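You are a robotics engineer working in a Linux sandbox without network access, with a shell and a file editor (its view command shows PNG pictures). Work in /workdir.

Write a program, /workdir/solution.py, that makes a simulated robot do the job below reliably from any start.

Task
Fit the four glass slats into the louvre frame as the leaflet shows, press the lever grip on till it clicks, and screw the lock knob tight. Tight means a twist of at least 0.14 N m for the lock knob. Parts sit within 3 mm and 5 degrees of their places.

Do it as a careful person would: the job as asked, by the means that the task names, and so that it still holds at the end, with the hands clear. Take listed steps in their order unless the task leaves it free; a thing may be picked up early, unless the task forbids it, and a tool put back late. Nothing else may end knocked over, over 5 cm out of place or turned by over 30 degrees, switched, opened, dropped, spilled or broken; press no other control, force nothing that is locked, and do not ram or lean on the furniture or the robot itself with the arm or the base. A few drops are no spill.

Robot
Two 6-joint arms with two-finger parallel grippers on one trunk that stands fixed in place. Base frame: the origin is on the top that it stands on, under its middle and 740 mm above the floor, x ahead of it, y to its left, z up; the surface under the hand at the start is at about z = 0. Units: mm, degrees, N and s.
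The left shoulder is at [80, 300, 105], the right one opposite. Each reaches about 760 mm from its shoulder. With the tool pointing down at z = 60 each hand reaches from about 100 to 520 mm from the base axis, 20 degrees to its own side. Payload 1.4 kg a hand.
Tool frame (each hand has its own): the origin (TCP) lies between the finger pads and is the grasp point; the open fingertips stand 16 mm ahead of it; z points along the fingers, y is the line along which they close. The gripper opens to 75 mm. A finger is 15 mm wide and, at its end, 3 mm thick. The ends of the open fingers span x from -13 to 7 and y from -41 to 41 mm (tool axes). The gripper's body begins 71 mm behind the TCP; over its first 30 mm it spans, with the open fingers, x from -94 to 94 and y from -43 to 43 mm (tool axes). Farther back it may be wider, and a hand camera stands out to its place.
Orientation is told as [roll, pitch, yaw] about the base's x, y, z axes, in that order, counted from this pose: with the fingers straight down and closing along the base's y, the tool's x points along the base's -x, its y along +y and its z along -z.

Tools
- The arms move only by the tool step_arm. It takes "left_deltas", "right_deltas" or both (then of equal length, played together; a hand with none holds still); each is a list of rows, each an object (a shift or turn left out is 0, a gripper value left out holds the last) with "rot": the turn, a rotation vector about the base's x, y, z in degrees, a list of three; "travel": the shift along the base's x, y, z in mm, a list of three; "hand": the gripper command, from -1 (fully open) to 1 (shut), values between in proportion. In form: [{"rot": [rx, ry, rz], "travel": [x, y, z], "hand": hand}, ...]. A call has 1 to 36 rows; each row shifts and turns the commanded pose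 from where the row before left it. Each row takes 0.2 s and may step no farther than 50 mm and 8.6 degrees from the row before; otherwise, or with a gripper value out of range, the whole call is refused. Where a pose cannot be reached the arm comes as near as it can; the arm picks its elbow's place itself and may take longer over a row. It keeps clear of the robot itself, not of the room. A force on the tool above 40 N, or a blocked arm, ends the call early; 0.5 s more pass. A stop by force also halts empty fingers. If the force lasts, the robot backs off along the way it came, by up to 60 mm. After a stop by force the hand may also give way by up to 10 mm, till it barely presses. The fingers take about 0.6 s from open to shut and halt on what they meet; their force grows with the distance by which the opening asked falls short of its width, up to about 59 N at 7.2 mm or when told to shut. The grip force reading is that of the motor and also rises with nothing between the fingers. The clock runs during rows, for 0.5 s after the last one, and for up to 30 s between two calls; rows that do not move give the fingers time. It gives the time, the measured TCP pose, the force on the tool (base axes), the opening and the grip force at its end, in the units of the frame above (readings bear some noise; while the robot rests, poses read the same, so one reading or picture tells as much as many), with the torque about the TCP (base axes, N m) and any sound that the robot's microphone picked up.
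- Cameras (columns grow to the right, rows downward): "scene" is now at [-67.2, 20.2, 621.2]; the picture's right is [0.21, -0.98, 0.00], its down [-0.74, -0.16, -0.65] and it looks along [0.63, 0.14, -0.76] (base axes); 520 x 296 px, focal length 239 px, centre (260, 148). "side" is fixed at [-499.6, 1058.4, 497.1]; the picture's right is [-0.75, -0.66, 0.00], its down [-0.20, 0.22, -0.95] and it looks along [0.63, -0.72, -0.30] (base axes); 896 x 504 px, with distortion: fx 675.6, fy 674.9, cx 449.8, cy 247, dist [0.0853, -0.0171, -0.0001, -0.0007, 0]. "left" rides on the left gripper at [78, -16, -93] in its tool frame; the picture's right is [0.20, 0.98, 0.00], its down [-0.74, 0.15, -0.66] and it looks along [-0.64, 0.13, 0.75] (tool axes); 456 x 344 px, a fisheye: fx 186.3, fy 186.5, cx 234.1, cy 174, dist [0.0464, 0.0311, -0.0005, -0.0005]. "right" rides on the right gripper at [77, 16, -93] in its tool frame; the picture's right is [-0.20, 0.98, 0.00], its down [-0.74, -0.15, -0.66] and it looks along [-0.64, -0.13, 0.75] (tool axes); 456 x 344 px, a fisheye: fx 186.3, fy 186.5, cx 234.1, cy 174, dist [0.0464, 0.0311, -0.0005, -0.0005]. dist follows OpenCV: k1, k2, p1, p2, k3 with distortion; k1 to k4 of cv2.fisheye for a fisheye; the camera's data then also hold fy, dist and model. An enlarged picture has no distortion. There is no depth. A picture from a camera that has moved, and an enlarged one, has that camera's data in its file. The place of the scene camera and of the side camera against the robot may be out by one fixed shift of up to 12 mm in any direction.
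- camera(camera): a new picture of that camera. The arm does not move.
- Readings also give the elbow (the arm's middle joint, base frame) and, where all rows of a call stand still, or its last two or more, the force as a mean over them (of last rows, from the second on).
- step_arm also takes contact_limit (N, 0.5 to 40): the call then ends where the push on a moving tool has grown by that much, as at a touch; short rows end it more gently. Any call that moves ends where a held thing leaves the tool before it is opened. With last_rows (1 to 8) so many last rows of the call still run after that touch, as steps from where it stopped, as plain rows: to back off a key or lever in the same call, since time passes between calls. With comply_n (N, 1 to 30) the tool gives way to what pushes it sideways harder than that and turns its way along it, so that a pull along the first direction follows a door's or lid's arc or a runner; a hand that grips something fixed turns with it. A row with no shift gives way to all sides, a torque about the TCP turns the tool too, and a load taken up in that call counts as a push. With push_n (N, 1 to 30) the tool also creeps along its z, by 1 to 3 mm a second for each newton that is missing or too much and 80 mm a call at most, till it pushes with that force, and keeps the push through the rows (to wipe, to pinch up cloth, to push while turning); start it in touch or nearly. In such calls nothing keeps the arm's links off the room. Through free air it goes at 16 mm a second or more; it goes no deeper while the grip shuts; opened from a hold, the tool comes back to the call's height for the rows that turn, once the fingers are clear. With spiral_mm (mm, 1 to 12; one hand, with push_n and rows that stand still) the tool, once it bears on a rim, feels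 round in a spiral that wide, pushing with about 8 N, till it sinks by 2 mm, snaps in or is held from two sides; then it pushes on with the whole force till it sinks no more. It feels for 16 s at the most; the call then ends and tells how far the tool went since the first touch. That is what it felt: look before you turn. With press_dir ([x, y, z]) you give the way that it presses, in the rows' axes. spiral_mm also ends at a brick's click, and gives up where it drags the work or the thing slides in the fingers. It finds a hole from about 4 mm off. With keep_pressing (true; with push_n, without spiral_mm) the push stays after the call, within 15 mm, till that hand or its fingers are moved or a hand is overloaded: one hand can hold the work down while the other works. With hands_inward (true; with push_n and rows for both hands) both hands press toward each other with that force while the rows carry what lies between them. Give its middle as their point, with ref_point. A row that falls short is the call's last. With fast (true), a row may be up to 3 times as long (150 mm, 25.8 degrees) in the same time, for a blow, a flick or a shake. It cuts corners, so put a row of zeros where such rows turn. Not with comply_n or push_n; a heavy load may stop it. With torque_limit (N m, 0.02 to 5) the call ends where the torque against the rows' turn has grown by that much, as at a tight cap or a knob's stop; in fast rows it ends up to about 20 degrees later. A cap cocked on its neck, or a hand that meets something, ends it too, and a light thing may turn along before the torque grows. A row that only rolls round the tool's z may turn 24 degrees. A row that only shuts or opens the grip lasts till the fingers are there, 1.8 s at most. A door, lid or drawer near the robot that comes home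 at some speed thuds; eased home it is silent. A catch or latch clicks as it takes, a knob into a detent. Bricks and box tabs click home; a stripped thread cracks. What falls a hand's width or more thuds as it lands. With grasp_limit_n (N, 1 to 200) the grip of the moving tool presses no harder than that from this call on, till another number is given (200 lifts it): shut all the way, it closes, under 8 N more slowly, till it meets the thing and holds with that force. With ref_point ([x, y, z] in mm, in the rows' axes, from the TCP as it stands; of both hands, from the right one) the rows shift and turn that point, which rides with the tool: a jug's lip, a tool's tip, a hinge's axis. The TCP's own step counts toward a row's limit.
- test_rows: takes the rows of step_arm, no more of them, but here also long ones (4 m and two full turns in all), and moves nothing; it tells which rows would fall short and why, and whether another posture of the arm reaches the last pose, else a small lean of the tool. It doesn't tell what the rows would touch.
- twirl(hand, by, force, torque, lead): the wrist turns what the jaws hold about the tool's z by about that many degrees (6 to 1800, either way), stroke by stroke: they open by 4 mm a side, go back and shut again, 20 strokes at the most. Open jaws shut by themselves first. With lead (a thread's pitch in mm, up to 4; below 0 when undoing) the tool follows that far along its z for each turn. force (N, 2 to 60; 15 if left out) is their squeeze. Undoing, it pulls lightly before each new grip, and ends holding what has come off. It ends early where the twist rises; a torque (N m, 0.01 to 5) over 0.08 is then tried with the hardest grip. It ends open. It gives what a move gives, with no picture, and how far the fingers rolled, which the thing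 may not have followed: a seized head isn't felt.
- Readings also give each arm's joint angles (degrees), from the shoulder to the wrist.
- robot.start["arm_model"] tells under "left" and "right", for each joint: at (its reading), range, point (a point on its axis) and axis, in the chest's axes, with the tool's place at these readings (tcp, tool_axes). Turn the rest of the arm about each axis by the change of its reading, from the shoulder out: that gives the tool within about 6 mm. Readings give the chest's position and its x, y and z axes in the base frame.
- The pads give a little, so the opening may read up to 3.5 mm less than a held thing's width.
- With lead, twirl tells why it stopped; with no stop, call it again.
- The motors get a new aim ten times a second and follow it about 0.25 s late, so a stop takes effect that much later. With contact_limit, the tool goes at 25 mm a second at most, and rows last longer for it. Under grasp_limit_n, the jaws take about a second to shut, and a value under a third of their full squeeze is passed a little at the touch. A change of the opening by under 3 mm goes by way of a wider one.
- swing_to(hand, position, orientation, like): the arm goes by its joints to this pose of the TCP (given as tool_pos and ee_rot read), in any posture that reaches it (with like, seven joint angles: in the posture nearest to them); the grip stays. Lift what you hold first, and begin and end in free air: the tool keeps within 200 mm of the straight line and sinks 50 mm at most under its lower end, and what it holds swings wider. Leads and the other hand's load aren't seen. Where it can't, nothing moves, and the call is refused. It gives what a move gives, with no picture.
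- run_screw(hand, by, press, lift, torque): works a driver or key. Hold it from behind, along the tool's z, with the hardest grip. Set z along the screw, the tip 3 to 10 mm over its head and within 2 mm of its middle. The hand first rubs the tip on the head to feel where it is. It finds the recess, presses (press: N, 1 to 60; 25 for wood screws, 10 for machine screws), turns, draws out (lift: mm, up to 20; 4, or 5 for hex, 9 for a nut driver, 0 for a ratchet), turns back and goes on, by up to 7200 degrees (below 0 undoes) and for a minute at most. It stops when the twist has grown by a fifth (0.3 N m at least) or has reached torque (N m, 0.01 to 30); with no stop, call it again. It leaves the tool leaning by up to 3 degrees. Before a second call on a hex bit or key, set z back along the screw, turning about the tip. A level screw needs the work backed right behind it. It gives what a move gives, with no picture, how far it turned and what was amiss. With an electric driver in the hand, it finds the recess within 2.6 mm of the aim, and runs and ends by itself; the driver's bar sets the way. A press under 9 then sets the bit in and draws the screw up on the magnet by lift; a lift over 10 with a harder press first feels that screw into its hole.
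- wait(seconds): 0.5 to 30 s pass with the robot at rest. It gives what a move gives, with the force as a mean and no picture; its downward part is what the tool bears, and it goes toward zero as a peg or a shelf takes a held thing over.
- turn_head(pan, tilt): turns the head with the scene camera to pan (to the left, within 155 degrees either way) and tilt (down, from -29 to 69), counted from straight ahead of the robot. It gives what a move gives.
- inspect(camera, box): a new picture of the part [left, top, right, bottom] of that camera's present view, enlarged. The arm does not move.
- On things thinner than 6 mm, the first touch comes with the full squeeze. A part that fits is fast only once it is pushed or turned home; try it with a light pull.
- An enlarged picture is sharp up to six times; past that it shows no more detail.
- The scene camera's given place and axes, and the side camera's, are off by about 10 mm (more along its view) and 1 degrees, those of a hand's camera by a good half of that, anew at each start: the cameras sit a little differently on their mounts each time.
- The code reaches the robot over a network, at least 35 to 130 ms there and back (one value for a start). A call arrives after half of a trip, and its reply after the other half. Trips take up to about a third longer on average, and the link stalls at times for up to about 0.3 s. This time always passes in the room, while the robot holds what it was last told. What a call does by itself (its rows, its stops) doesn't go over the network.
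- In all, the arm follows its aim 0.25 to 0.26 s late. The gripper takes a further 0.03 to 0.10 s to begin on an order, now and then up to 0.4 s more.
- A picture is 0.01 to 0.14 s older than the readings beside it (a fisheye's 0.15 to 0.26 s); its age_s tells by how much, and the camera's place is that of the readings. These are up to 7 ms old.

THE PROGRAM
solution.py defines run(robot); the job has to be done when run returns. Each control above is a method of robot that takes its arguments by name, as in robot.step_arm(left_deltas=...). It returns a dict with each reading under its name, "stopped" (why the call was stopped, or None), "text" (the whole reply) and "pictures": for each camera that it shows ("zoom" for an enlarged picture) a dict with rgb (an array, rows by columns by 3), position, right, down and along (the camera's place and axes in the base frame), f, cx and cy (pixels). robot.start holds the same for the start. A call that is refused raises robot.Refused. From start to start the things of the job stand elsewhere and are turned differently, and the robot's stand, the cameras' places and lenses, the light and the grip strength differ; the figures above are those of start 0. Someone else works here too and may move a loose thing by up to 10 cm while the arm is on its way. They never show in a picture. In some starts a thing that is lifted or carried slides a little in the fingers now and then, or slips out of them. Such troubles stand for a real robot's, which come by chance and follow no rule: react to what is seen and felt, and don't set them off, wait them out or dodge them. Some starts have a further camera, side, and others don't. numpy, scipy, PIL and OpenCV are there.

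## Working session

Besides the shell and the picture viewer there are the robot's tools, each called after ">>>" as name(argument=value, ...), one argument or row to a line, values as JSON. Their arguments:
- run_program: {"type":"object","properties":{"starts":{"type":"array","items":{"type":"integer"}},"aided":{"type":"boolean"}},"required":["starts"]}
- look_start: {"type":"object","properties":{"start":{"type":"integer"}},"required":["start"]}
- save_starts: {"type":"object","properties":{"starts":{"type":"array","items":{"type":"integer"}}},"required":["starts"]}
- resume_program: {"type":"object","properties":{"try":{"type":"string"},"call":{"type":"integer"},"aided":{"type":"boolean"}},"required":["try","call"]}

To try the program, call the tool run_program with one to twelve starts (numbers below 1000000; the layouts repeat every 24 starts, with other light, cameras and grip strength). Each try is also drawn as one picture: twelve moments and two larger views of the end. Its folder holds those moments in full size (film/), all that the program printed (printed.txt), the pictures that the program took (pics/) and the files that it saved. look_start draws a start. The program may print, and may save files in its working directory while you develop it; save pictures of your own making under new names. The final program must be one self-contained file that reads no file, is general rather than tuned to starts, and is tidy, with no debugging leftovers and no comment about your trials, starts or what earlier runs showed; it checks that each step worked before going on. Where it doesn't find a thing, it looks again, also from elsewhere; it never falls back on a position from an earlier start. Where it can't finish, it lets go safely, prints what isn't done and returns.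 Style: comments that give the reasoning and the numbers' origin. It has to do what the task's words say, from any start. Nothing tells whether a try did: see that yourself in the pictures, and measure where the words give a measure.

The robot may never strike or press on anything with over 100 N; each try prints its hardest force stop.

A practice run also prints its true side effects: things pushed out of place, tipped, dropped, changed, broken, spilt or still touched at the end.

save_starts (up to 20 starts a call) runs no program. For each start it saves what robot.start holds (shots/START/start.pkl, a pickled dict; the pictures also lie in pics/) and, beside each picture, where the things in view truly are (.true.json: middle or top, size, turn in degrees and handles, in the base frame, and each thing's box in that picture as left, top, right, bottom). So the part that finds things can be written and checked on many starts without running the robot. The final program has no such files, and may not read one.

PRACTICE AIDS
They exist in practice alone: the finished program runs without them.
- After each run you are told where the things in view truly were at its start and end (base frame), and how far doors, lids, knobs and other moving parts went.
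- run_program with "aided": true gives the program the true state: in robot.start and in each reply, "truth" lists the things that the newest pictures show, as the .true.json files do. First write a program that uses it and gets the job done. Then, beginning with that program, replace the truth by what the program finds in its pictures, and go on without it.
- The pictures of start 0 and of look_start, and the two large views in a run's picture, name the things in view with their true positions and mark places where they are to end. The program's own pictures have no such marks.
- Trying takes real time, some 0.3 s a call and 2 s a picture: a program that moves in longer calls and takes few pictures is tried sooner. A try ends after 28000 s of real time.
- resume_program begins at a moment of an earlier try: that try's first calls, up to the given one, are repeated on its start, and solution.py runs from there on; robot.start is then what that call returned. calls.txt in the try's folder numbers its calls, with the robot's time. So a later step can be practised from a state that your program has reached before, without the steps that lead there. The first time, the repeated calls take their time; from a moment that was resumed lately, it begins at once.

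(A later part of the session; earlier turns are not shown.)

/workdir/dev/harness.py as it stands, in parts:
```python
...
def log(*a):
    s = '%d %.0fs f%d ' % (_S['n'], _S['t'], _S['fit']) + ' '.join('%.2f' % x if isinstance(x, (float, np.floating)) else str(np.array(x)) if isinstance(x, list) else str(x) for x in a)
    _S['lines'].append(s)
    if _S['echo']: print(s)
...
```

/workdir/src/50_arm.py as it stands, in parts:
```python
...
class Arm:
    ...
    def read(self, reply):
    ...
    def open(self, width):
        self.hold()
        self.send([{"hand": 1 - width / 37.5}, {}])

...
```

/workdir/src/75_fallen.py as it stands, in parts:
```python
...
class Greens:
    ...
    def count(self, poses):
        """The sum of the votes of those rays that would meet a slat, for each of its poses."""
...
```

```bash
cd /workdir && for s in 283 285; do echo == $s; grep -n "TROUBLE" runs/065_start$s/log.txt | cut -c1-120; n=$(grep -n TROUBLE runs/065_start$s/log.txt | head -1 | cut -d: -f1); sed -n "$((n-10)),$((n+45))p" runs/065_start$s/log.txt | grep -v " rest \| creep " | cut -c1-210; done; python3 - <<'E'
import glob,re,collections,numpy as np
for f in sorted(glob.glob('/workdir/runs/065*/log.txt')):
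    P=[]
    T=open(f).read()
    for l in T.split('\n'):
        m=re.match(r'(\d+) \d+s f\d+ look (\w+) \[(.*?)\] (\S+) (\d+)',l)
        if m: P.append((int(m[1]),m[2],np.array(m[3].split(),float),float(m[4]),int(m[5])))
    w=[(a[0],a[3],b[3]) for a,b in zip(P,P[1:]) if a[0]==b[0]]
    sl=[float(x) for x in re.findall(r' slat \[.*?\] (\S+)',T)]
    print(f[-11:-8],len(P),w,'slatfits',len(sl),'offs',T.count(' off '),'mouth',T.count(' mouth '), set(re.findall(r'TEXT step_arm (.{0,50})',T)))
E
```

```text
== 283
231:218 534s f111 TROUBLE fit_knob Trouble('the left arm stopped in row 11 (left hand): the held thing left the tool; th
212 518s f111 seen lock knob [-122.15  299.75   21.37] 0.00 
216 531s f111 width 26.60 57.40
217 533s f111 TEXT step_arm stopped in row 11 (left hand): the held thing left the tool; the commanded pose is now the measured one
218 534s f111 TROUBLE fit_knob Trouble('the left arm stopped in row 11 (left hand): the held thing left the tool; the commanded pose is now the measured one')
219 536s f111 bear (0, 0, 0) (0, 0, 0) [-120.9   300.37   72.32] 3.09 [0.4 0.8 0.3] [ 0.03  0.03 -0.04]
222 541s f112 look left [ 0.25  0.19  0.44 -0.1  -0.   -0.14] 0.93 198 [0.34 0.39 0.34 0.11 0.08 0.09]
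223 541s f119 seen lock knob [-120.77  299.42   21.3 ] 0.00 
223 541s f119 plan lock knob left 0.00 [-37.49   4.43 121.47  53.66  91.3    3.14] None
227 548s f120 look left [ 0.18 -0.24  0.1   0.07 -0.01  0.02] 0.95 171 [0.3  0.36 0.28 0.11 0.08 0.09]
228 548s f127 seen lock knob [-120.7   299.32   21.33] 0.00 
231 558s f127 width 26.60 57.20
233 560s f128 look left [-0.21  0.02  0.22  0.02 -0.08 -0.  ] 0.96 186 [0.29 0.34 0.25 0.1  0.08 0.09]
234 560s f129 near lock knob [-118.48  299.77   65.77] [-0.32 -0.28  0.9   0.25 -0.18 -0.03] 0.97 116 [0.2  0.25 0.38 0.59 0.62 0.98] 
238 578s f130 look left [ 0.22 -0.26  0.07  0.01  0.09  0.07] 0.93 456 [0.22 0.26 0.22 0.07 0.06 0.06]
239 578s f131 near lock knob [-113.64  -89.17  115.44] [-0.06 -0.1   0.1   0.02  0.09 -0.02] 1.00 119 [0.2  0.25 0.38 0.6  0.64 0.98] 
239 578s f131 off [ 0.21 -0.39] [ 0.24 -0.4  -0.56  0.1   0.23 -0.04]
244 591s f132 look left [-0.75 -0.37  0.12  0.   -0.04  0.14] 0.91 449 [0.2  0.23 0.21 0.07 0.06 0.06]
245 591s f133 near lock knob [-113.43  -90.39  109.32] [-0.04 -0.05  0.08 -0.04  0.   -0.03] 0.99 119 [0.2  0.25 0.38 0.6  0.63 0.98] 
245 591s f133 off [1.41 0.01] [ 1.41  0.01 -0.68 -0.04  0.02 -0.21]
247 594s f134 look left [-0.1  -0.03  0.17 -0.07 -0.01  0.07] 0.91 443 [0.2  0.23 0.21 0.06 0.06 0.06]
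248 594s f135 near lock knob [-113.46  -89.28  109.42] [ 0.02 -0.   -0.02 -0.03 -0.   -0.04] 0.98 118 [0.2  0.25 0.38 0.6  0.64 0.98] 
248 594s f135 off [ 0.33 -0.21] [ 0.33 -0.2  -0.58 -0.02 -0.02  0.02]
== 285
85:89 223s f40 TROUBLE fit_slat Trouble('the left arm stopped in row 14 (left hand): the held thing left the tool; the c
83 215s f35 width 4.70 58.00
85 218s f36 look left [-0.01 -0.95 -0.67 -0.   -0.1   0.11] 0.63 91 [0.58 0.63 1.42 0.11 0.17 0.14]
85 218s f37 look left [ 0.47 -1.5  -1.8  -0.07 -0.29  0.23] 0.66 96 [1.27 0.67 2.93 0.15 0.38 0.16]
86 218s f38 look left [-0.11 -0.73 -0.23  0.01 -0.03  0.02] 0.60 80 [0.65 0.76 1.64 0.12 0.2  0.19]
86 218s f39 look left [ 0.47 -1.01 -0.67 -0.02 -0.17  0.05] 0.65 86 [1.39 0.81 3.29 0.16 0.42 0.24]
87 218s f40 slat [ 1.21 -0.13  0.56 -0.06 -0.1  -0.08] 0.90 128 1.00 [   1.67 -337.04  105.1 ] 
88 222s f40 TEXT step_arm stopped in row 14 (left hand): the held thing left the tool; the commanded pose is now the measured one
89 223s f40 TROUBLE fit_slat Trouble('the left arm stopped in row 14 (left hand): the held thing left the tool; the commanded pose is now the measured one')
90 226s f40 bear (0, 0, 0) (0, 0, 0) [ -11.85 -254.87  192.24] 53.10 [0.7 0.3 0.3] [ 0.02 -0.01  0.02]
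95 236s f41 look left [-1.2   0.5  -0.7  -0.24  0.25  0.28] 0.85 185 [0.43 0.57 0.68 0.12 0.12 0.12]
98 238s f42 look left [-1.53 -0.13  0.11  0.13 -0.28  0.16] 0.90 230 [0.39 0.5  0.53 0.1  0.09 0.1 ]
101 243s f43 look left [ 0.82  0.13  0.68 -0.06  0.01  0.01] 0.84 283 [0.49 0.38 0.36 0.09 0.09 0.08]
101 243s f44 fallen -250 643.40 [ -19.52 -307.18   61.64] [ -19.69 -306.96   61.34] [ 0.    1.   -0.01] 0.94 117 
101 243s f44 scoop left 0.00 0 [-45.   0.  38.] 55.00
105 259s f45 look left [ 0.94 -0.78  1.05  0.13  0.11  0.32] 0.88 185 [0.5  0.62 0.54 0.09 0.1  0.1 ]
107 264s f46 look left [ 0.18 -0.76  0.07  0.06  0.05  0.06] 0.74 147 [0.53 0.55 0.51 0.1  0.12 0.12]
110 271s f47 look left [ 0.17  0.06  0.54 -0.04  0.06 -0.  ] 0.72 138 [0.49 0.47 0.5  0.1  0.12 0.11]
118 286s f47 width 4.70 58.80
120 290s f48 look left [-0.23 -0.09 -0.86  0.13 -0.13 -0.01] 0.87 181 [0.47 0.58 0.5  0.08 0.11 0.1 ]
120 290s f49 slat [ 1.06  0.1   0.66  0.25 -0.17  0.05] 0.98 130 1.00 [ -17.8  -309.85  148.7 ] 
123 300s f50 look left [ 0.43  0.47 -1.51  0.13 -0.13 -0.16] 0.93 280 [0.31 0.27 0.24 0.06 0.08 0.06]
123 300s f51 slat [ 0.04 -0.11 -0.05 -0.16  0.06 -0.09] 0.95 125 1.00 [ -0.31 -45.55 169.79] 
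123 300s f51 off [-0.05 -1.43  1.8 ] [-0.05 -1.26  2.79]
128 313s f52 look left [-0.04  0.44  0.38 -0.07  0.06 -0.12] 0.93 284 [0.27 0.23 0.21 0.06 0.08 0.05]
128 313s f53 slat [ 0.1  -0.1  -0.09 -0.05  0.11 -0.08] 0.97 128 1.00 [  0.95 -45.74 164.22] 
128 313s f53 off [ 1.14 -1.18  1.37] [ 1.14 -1.75  2.08]
132 322s f54 look left [ 0.23  0.11 -0.12  0.03 -0.05 -0.03] 0.91 287 [0.26 0.23 0.21 0.06 0.07 0.05]
132 322s f55 slat [-0.1   0.01 -0.04  0.03  0.02  0.  ] 0.95 127 1.00 [  0.37 -44.69 162.66] 
132 322s f55 off [ 0.38 -0.14  0.14] [ 0.38 -0.37  0.17]
276 49 [(74, 0.61, 0.66), (75, 0.6, 0.6)] slatfits 21 offs 13 mouth 2 {'heard: snap'}
277 52 [(107, 0.58, 0.61), (108, 0.58, 0.65)] slatfits 28 offs 15 mouth 2 {'heard: snap'}
278 59 [(21, 0.4, 0.67), (64, 0.56, 0.57), (65, 0.61, 0.57), (71, 0.49, 0.65), (72, 0.5, 0.67), (97, 0.63, 0.7), (103, 0.62, 0.61), (104, 0.61, 0.62)] slatfits 21 offs 13 mouth 2 {'heard: snap'}
279 51 [(84, 0.63, 0.64)] slatfits 33 offs 16 mouth 2 {'heard: snap'}
280 54 [] slatfits 21 offs 13 mouth 2 {'heard: snap'}
281 48 [] slatfits 23 offs 16 mouth 2 {'heard: snap'}
283 53 [] slatfits 21 offs 14 mouth 2 {'stopped in row 11 (left hand): the held thing left', 'heard: snap'}
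284 56 [(74, 0.58, 0.6), (75, 0.5, 0.55), (82, 0.6, 0.54), (83, 0.57, 0.57), (127, 0.62, 0.64), (128, 0.63, 0.62)] slatfits 21 offs 14 mouth 2 {'heard: snap'}
285 61 [(85, 0.63, 0.66), (86, 0.6, 0.65)] slatfits 24 offs 13 mouth 2 {'stopped in row 14 (left hand): the held thing left', 'heard: snap'}
286 43 [] slatfits 29 offs 13 mouth 2 {'heard: snap'}
293 59 [(21, 0.43, 0.76), (64, 0.43, 0.49), (65, 0.38, 0.49), (71, 0.38, 0.59), (72, 0.39, 0.59), (96, 0.61, 0.7), (97, 0.64, 0.67), (104, 0.55, 0.64), (105, 0.6, 0.46)] slatfits 20 offs 14 mouth 2 {'heard: snap'}
299 49 [(66, 0.55, 0.48), (67, 0.46, 0.52)] slatfits 21 offs 13 mouth 2 {'heard: snap'}
```

```bash
cd /workdir && for s in 278 293 299; do echo == $s; grep -v " creep \| bear " runs/065_start$s/log.txt | awk '($1>=8 && $1<=32)||($1>=52 && $1<=78)' | cut -c1-170; done
```

```text
== 278
10 24s f5 mount left [ 4.45  4.43 -1.59 -0.4  -0.56 -0.26] [0.99 0.86]
13 35s f7 look left [-3.58  6.35 12.3   2.52  0.87  0.38] 0.91 500 [0.61 0.64 0.31 0.11 0.09 0.07]
15 38s f9 look left [-4.21  0.51 -2.84  0.13 -0.35  0.25] 0.90 312 [0.82 0.64 0.62 0.14 0.13 0.07]
17 43s f10 look left [ 1.19  0.53  0.1  -0.26  0.45 -0.01] 0.87 391 [0.49 0.65 0.53 0.09 0.09 0.09]
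17 43s f10 plan left -40.00 55.00 [ 60.14  47.36 123.7  148.2 ] [25.07 17.6  32.5  10.8 ] 18.00
21 55s f12 look left [ 0.02  2.43  2.92 -0.08 -0.1   0.11] 0.40 100 [0.72 0.57 0.59 0.17 0.12 0.15]
21 55s f14 look left [ 2.36 -8.71  2.05 -0.07 -0.47  1.2 ] 0.67 161 [0.7  0.43 0.38 0.12 0.12 0.16]
22 55s f16 look left [ 1.31 -8.09  2.1  -0.08 -0.24  1.04] 0.67 161 [0.56 0.43 0.37 0.12 0.11 0.15]
22 55s f17 slat [ 0.53 -0.73 -0.29  0.31 -0.04  0.22] 0.96 65 1.00 [   0.53 -250.73   61.71] 
25 65s f17 width 4.70 59.40
27 69s f18 look left [ 0.61 -0.88  0.29  0.09 -0.1   0.14] 0.70 170 [0.47 0.4  0.34 0.1  0.09 0.13]
27 69s f19 slat [-2.42 -0.42 -1.82 -0.38  1.52 -0.06] 0.89 122 1.00 [  -0.75 -253.2   106.33] 
31 81s f21 look left [-0.6   2.18 -1.77 -0.12 -0.25 -0.35] 0.89 252 [0.51 0.53 0.75 0.13 0.11 0.07]
31 81s f22 slat [ 1.72  0.26  1.85  0.36 -0.77 -0.17] 0.94 130 1.00 [  0.03 131.51 173.72] 
31 81s f22 off [ 0.85 -1.18  4.69] [ 0.82 -2.58  7.76]
53 132s f31 mount right [-6.   -6.01  3.08 -0.21  0.5  -0.  ] [0.93 0.84]
56 143s f33 look right [-27.76   2.87  -2.31   1.62   0.32  -4.02] 0.88 320 [0.94 1.09 0.53 0.17 0.14 0.11]
58 146s f34 look right [ 2.11 -0.45 -1.13  0.24  0.18 -0.48] 0.82 187 [0.68 1.12 1.05 0.19 0.14 0.12]
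60 151s f35 look right [-0.61  0.01 -0.18 -0.24 -0.38 -0.02] 0.87 267 [0.72 0.92 0.76 0.15 0.13 0.11]
60 151s f35 plan right -60.00 60.00 [156.85 146.67  53.64  79.54] [ 2.15 12.33 18.52 21.95] 26.00
64 161s f37 look right [-2.3  -0.17 -2.21 -0.03  0.14 -0.33] 0.56 85 [0.77 1.03 1.18 0.2  0.15 0.14]
64 161s f39 look right [-1.    6.01 -0.65  0.33  0.36 -1.13] 0.57 89 [1.43 0.79 2.85 0.27 0.35 0.19]
65 161s f41 look right [-2.62  0.07 -2.   -0.02  0.22 -0.37] 0.61 94 [0.8  1.04 1.25 0.21 0.17 0.15]
65 161s f43 look right [-1.18  6.15 -0.41  0.31  0.42 -1.17] 0.57 89 [1.48 0.79 3.   0.28 0.37 0.19]
66 161s f44 slat [ 1.48  2.07 -0.43 -0.12  0.08 -0.53] 0.98 63 1.00 [   1.48 -290.93   61.57] 
69 172s f44 width 4.70 59.40
71 175s f45 look right [-0.84  0.14 -1.54 -0.06  0.27 -0.01] 0.49 65 [1.09 0.6  1.45 0.16 0.19 0.18]
71 175s f47 look right [-4.81  4.74 -2.04  0.29  1.21 -1.21] 0.65 92 [1.43 0.62 3.   0.23 0.39 0.24]
72 175s f48 look right [-1.02  0.44 -1.85  0.02  0.33 -0.03] 0.50 68 [1.06 0.58 1.46 0.16 0.2  0.19]
72 175s f50 look right [-4.38  4.71 -1.44  0.32  1.17 -1.24] 0.67 93 [1.5  0.65 3.21 0.25 0.42 0.24]
73 175s f51 slat [-0.76 -0.14  0.73  0.06 -0.28  0.01] 0.97 122 1.00 [   3.25 -290.02  102.64] 
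77 189s f53 look right [ -3.45 -10.15   1.31   0.07   0.49  -1.31] 0.79 303 [0.23 0.2  0.16 0.06 0.07 0.06]
77 189s f54 slat [ 0.04 -0.05 -0.07  0.02  0.13  0.01] 0.97 121 1.00 [  2.88  44.81 154.18] 
77 189s f54 off [  2.27  -1.35 -12.12] [  2.25   0.08 -14.49]
== 293
10 21s f5 mount left [ 1.53  5.88 -2.87  0.11 -0.25  0.01] [0.99 0.87]
13 32s f7 look left [11.68  1.99  0.55  4.61  1.1   0.56] 0.94 528 [0.55 0.57 0.26 0.1  0.08 0.06]
15 35s f9 look left [-5.9   0.75 -2.77  0.05 -0.58  0.02] 0.91 325 [0.73 0.58 0.56 0.13 0.12 0.07]
17 40s f10 look left [ 0.37  0.05  0.55 -0.31  0.38 -0.38] 0.90 413 [0.45 0.6  0.42 0.09 0.08 0.08]
17 40s f10 plan left -40.00 55.00 [ 61.23  49.01 123.45 148.18] [24.42 19.22 33.1  10.82] 18.00
21 52s f12 look left [-0.12  1.76  3.05  0.26  0.2  -0.07] 0.43 110 [0.65 0.53 0.54 0.16 0.12 0.15]
21 52s f14 look left [  2.68 -10.1    2.31   0.13  -0.33   1.35] 0.76 185 [0.53 0.37 0.35 0.1  0.11 0.13]
21 52s f15 slat [ 0.14 -0.73 -0.71  0.31 -0.08  0.06] 0.99 67 1.00 [   0.14 -250.73   61.29] 
26 68s f15 width 4.60 60.00
28 71s f16 look left [-0.01 -0.58 -0.42  0.09 -0.11 -0.02] 0.73 177 [0.44 0.37 0.36 0.08 0.09 0.11]
28 71s f17 slat [ 0.84  0.03  0.26  0.17  0.18 -0.04] 0.95 127 1.00 [   0.7  -250.47  104.82] 
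32 84s f19 look left [-0.43  3.56 -2.02 -0.22 -0.02 -0.4 ] 0.93 252 [0.55 0.69 0.87 0.17 0.11 0.07]
32 84s f20 slat [ 0.21 -0.12 -0.   -0.06  0.07 -0.18] 0.96 129 0.99 [ -2.23 132.39 173.15] 
32 84s f20 off [-1.88 -0.8   4.98] [-1.88 -1.84  6.32]
53 134s f27 mount right [-7.22 -2.45  1.29  0.06 -0.09 -0.13] [0.87 0.77]
56 145s f29 look right [ 1.1   0.01 -1.25  0.67  1.52 -1.  ] 0.86 312 [0.95 1.23 0.6  0.19 0.15 0.12]
58 148s f31 look right [-0.67  0.09 -1.29  0.39 -0.05 -0.57] 0.78 185 [0.78 1.15 0.92 0.19 0.15 0.13]
60 153s f32 look right [ 0.22  0.16  0.22 -0.38 -0.42  0.02] 0.85 250 [0.7  0.97 0.79 0.15 0.13 0.12]
60 153s f32 plan right -60.00 60.00 [156.66 146.6   52.86  79.07] [ 2.34 12.4  17.74 19.09] 26.00
64 163s f33 look right [-0.56  2.06 -0.33 -0.1   0.21  0.29] 0.43 63 [1.04 0.76 1.27 0.17 0.16 0.17]
64 163s f35 look right [-1.59  6.3  -2.21  0.19  0.54 -0.95] 0.49 77 [1.52 0.83 2.97 0.28 0.37 0.2 ]
65 163s f36 look right [-0.16  1.92 -0.47 -0.1   0.32  0.26] 0.38 57 [1.14 0.84 1.33 0.18 0.18 0.18]
65 163s f38 look right [-1.96  6.46 -1.65  0.26  0.62 -0.92] 0.49 77 [1.62 0.85 3.18 0.3  0.4  0.21]
66 163s f39 slat [ 1.15  2.33 -0.6  -0.45  0.04 -0.77] 0.98 61 1.00 [   1.15 -290.67   61.4 ] 
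69 174s f39 width 4.60 60.40
71 177s f40 look right [-0.77  0.19 -0.26 -0.15 -0.06  0.04] 0.38 51 [1.25 0.71 1.55 0.18 0.22 0.19]
71 177s f42 look right [-5.68  5.97 -2.06  0.26  1.03 -1.33] 0.59 85 [1.52 0.69 3.18 0.27 0.41 0.24]
72 177s f43 look right [-0.97  0.14 -0.4  -0.25 -0.02  0.04] 0.39 52 [1.31 0.75 1.61 0.19 0.23 0.2 ]
72 177s f45 look right [-5.53  5.86 -1.91  0.22  1.03 -1.34] 0.59 85 [1.62 0.71 3.31 0.28 0.43 0.24]
73 177s f46 slat [ 0.38 -0.13  0.18  0.1  -0.32  0.01] 0.98 119 1.00 [   3.23 -288.39  100.97] 
77 191s f48 look right [ -4.49 -10.13   0.58   0.51   0.31  -1.11] 0.81 333 [0.23 0.21 0.16 0.06 0.07 0.06]
77 191s f49 slat [ 0.26 -0.22 -0.25  0.05  0.33 -0.05] 0.93 113 1.00 [ -0.06  43.83 153.66] 
77 191s f49 off [ -1.09  -1.5  -11.84] [ -1.13  -0.57 -15.82]
== 299
10 24s f5 mount left [ 0.62 -1.55 -7.86 -0.01 -0.46  0.42] [0.99 0.88]
13 36s f7 look left [-4.86  0.71  0.56  3.88 -0.43  1.13] 0.90 480 [0.53 0.62 0.3  0.11 0.08 0.07]
15 39s f9 look left [-3.63  1.04 -2.63  0.28 -0.32  0.19] 0.92 321 [0.74 0.59 0.57 0.14 0.12 0.07]
17 44s f10 look left [ 0.48  0.56  0.85 -0.22  0.47 -0.17] 0.92 408 [0.38 0.6  0.4  0.09 0.08 0.08]
17 44s f10 plan left -40.00 55.00 [ 60.11  47.29 124.47 149.99] [22.2  14.46 26.06  9.01] 18.00
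21 56s f12 look left [ 1.18 -8.33  3.83 -0.06 -0.01  1.35] 0.75 172 [0.44 0.4  0.38 0.1  0.11 0.12]
21 56s f13 slat [ 1.21 -0.86 -0.04 -0.03 -0.04  0.16] 0.92 66 1.00 [   1.21 -250.86   61.96] 
24 66s f13 width 4.60 50.00
26 70s f14 look left [ 0.47 -1.08 -0.52  0.08 -0.17  0.17] 0.71 169 [0.38 0.37 0.35 0.09 0.09 0.11]
26 70s f15 slat [ 0.52  0.05  0.34  0.16 -0.12  0.01] 0.96 133 1.00 [   3.11 -255.34  105.03] 
30 84s f17 look left [-0.56  2.24 -2.67 -0.04 -0.38 -0.6 ] 0.89 261 [0.44 0.44 0.49 0.09 0.1  0.06]
30 84s f18 slat [-0.1  -0.09 -0.03  0.02 -0.04 -0.15] 0.96 135 1.00 [ -3.14 130.91 170.33] 
30 84s f18 off [-2.76 -2.07  2.12] [-2.77 -3.76  3.54]
32 87s f19 look left [ 0.36  0.29 -0.   -0.04  0.09 -0.11] 0.91 270 [0.41 0.4  0.51 0.09 0.09 0.06]
32 87s f20 slat [ 0.14 -0.02 -0.   -0.06  0.06 -0.05] 0.97 136 1.00 [ -0.01 133.57 163.27] 
32 87s f20 off [0.1  0.03 0.55] [ 0.1  -0.01  0.99]
52 142s f27 look right [-23.95  -8.16 -15.85   5.16  -1.02  -3.46] 0.92 326 [0.74 0.95 0.45 0.17 0.12 0.1 ]
54 145s f29 look right [ 2.92  0.87 -1.11 -0.06  0.21 -0.35] 0.83 200 [0.66 1.01 0.94 0.19 0.14 0.11]
56 150s f30 look right [-0.02 -0.36 -0.26 -0.02 -0.31  0.14] 0.89 295 [0.64 0.82 0.64 0.14 0.12 0.1 ]
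56 150s f30 plan right -60.00 60.00 [154.5  143.77  47.12  75.01] [ 4.5  14.25  5.19 19.28] 26.00
60 162s f32 look right [-1.89  0.13 -2.73 -0.02  0.38 -0.46] 0.69 107 [0.71 0.83 1.14 0.19 0.15 0.14]
60 162s f33 slat [-0.15  0.32 -1.54 -0.21 -0.14 -0.26] 1.00 63 1.00 [  -0.15 -292.68   60.46] 
64 175s f33 width 4.60 50.70
66 178s f34 look right [-0.61 -0.32 -0.57  0.13  0.11 -0.15] 0.55 75 [0.64 0.75 1.15 0.17 0.15 0.14]
66 178s f36 look right [ 0.25  5.47 -0.7   0.79 -0.05 -0.46] 0.48 69 [1.57 0.75 2.89 0.28 0.39 0.22]
67 178s f37 look right [ 0.73  1.86  0.18 -0.04 -0.02  0.25] 0.46 62 [0.83 0.58 1.23 0.18 0.18 0.15]
67 178s f39 look right [-0.57  6.08 -0.09  0.94  0.1  -0.52] 0.52 77 [1.61 0.74 3.02 0.27 0.41 0.24]
68 178s f40 slat [-0.98 -0.11 -0.06 -0.08 -0.29  0.13] 0.97 123 1.00 [  -0.1  -292.39   99.2 ] 
73 196s f42 look right [-0.96 -6.83  5.06  0.92 -0.32 -1.13] 0.84 315 [0.23 0.19 0.17 0.06 0.07 0.06]
73 196s f43 slat [-0.88  0.13 -1.27 -0.04  1.43  0.13] 0.95 119 1.00 [  3.65  44.73 153.86] 
73 196s f43 off [ 1.21 -0.5  -8.68] [  0.96  -0.51 -18.45]
76 203s f44 look right [-0.03 -0.2   1.46 -0.04 -0.16 -0.03] 0.84 301 [0.22 0.18 0.18 0.05 0.06 0.05]
76 203s f45 slat [-0.16 -0.02 -0.68  0.09  0.6  -0.03] 0.94 119 1.00 [  0.55  44.   163.54] 
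76 203s f45 off [-0.08  0.17  2.26] [-0.1  -0.48 -0.17]
```

```bash
cd /workdir && python3 dev/build.py final && wc -l solution.py && awk 'length>120' solution.py | head; grep -n "DBG\|log(" solution.py | head; python3 -m pyflakes solution.py 2>&1 | head; ls src; cat dev/build.py
```

```text
built for run 66 1983 lines
1983 solution.py
302:    r, g, b = np.moveaxis(np.log(np.asarray(rgb, np.float32) + 10), -1, 0)
1472:    colours = np.log(cv2.GaussianBlur(view.rgb, (0, 0), 0.4 * step)[::step, ::step] + 10)
1497:            spots.append((likeness[patch].mean() - 0.15 * abs(np.log(size)), point))
python3.13: No module named pyflakes
10_geometry.py
20_shapes.py
30_vision.py
40_chain.py
50_arm.py
60_bench.py
70_slats.py
75_fallen.py
80_finding.py
82_fetching.py
84_fastening.py
90_run.py
import glob,sys,re,time,shutil
s=''.join(open(f).read() for f in sorted(glob.glob('/workdir/src/*.py')))
if 'final' in sys.argv: s=''.join(l for l in s.splitlines(True) if '# DBG' not in l)
else:
    for f in sys.argv[1:]: s+='\n'+open(f).read()
    s+=open('/workdir/dev/harness.py').read()
compile(s,'s','exec');open('/workdir/solution.py','w').write(s)
n=max(int(d.split('/')[-1][:3]) for d in glob.glob('/workdir/runs/[0-9]*'))+1
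open('/workdir/dev/versions/%03d.py'%n,'w').write(s);print('built for run',n,len(s.splitlines()),'lines')
```

```bash
cd /workdir && grep -n "def look" -A75 src/50_arm.py | head -140
```

```text
143:    def look(self, landmarks, others):
144-        """Take a picture and learn from the landmarks in it where the tool is. None if they aren't recognised."""
145-        view = self.picture()
146-
147-        def camera(errors):
148-            return self.tool_at(self.q, errors) @ self.mount
149-
150-        # Between looks the gears' play (0.1 degree) is taken up anew, and the frame may shift.
151-        self.doubt = self.doubt + np.diag(np.r_[0.3, 0.3, 0.1, 0, 0, 0.05, [0.12] * 6, [0] * 6] ** 2)
152-        slopes = np.stack([step_between(view.at, camera(self.errors + step)) / 0.01
153-                           for step in 0.01 * np.eye(18)], 1)
154-        prior, expected, needed = slopes @ self.doubt @ slopes.T, view.at, 0.64
155-        for wider in (1, 3):
156-            view.at = expected
157-            seen, fit = locate(view, landmarks, prior * wider ** 2, others, self.hand())
158-            log("look", self.side, step_between(expected, seen), fit.support, fit.count, np.sqrt(np.diag(fit.doubt)))  # DBG
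159-            if fit.support > needed and fit.count > 40:
160-                break
161-            needed = max(fit.support + 0.15, 0.68)  # more freedom alone gains nearly that much
162-        else:
163-            return None
164-        gain = self.doubt @ slopes.T @ np.linalg.inv(prior)
165-        for _ in range(3):
166-            self.errors = self.errors + gain @ step_between(camera(self.errors), seen)
167-        # After a surprise the earlier looks count less, but what was known before them counts in full.
168-        doubt = wider ** 2 * (self.doubt - gain @ prior @ gain.T) + gain @ fit.doubt @ gain.T
169-        self.doubt = np.linalg.inv(np.linalg.inv(doubt) + (1 - wider ** -2) * np.linalg.inv(FIRST_DOUBT))
170-        view.at = camera(self.errors)
171-        return view
172-
173-    # -- moving
174-
175-    def send(self, rows, **options):
176-        try:
177-            self.read(self.robot.step_arm(**{self.side + "_deltas": rows}, **options))
178-            if self.reply["stopped"]:
179-                trouble = Trouble(f"the {self.side} arm {self.reply['stopped']}")
180-            elif "short by" in self.reply["text"]:
181-                trouble = Shortfall(f"the {self.side} arm fell short of its aim")
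182-            else:
183-                return
184-        except self.robot.Refused as refusal:
185-            trouble = Trouble(f"the {self.side} arm refused: {refusal}")
186-        self.take_over()
187-        raise trouble
188-
189-    def take_over(self):
190-        """After a stop the command is not known exactly; a swing to where the tool stands sets it anew."""
191-        self.aim, self.wanted, self.strain = self.told, self.q, 0
192-        position, orientation, like = (list(self.reply[self.side + key])
193-                                       for key in ("_tool_pos", "_ee_rot", "_joint angles"))
194-        with contextlib.suppress(self.robot.Refused):
195-            self.read(self.robot.swing_to(hand=self.side, position=position, orientation=orientation, like=like))
196-
197-    def sag(self, path):
198-        """By how much the joints give way to the load, and to about 0.7 N at the wrist that the motors overlook."""
199-        T, slopes = self.chain.forward(path)
200-        lever = T[:, :3, :3] @ (0.7 * np.array([-44, 0, -170]) + self.weight * self.held[:3, 3])
201-        torques = np.einsum("nk,nkj->nj", np.cross(lever, -Z), slopes[:, 3:])
202-        return (torques - (0.7 + self.weight) * np.degrees(slopes[:, 2])) / 1000 / STIFFNESS
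203-
204-    def play(self, path, tremble=False):
205-        """Go through joint angles, one to a row."""
206-        commands = path + self.lead - self.sag(path)
207-        size = TREMBLE + np.outer(np.sin(np.radians(commands[:, 1])), np.eye(6)[1] * SHOULDER_TREMBLE)
208-        shake = tremble * size * (-1) ** np.arange(len(path))[::-1, None]
209-        # The last row stands still, so that the next picture, which is 0.25 s old, shows the arm at rest.
210-        commands = np.vstack([commands + shake] + [commands[-1]] * (1 + tremble))
211-        aims = self.chain.forward(np.clip(commands, self.chain.low + 0.5, self.chain.high - 0.5))[0]
212-        rows = []
213-        for aim in aims:
214-            travel, spin = aim[:3, 3] - self.aim[:3, 3], rotvec(aim[:3, :3] @ self.aim[:3, :3].T)
215-            parts = int(max(norm(travel) / 49, norm(spin) / 8.5)) + 1
216-            rows += [{"travel": (travel / parts).tolist(), "rot": (spin / parts).tolist()}] * parts
217-            self.aim = aim
218-        self.wanted, self.strain = path[-1], 0
```

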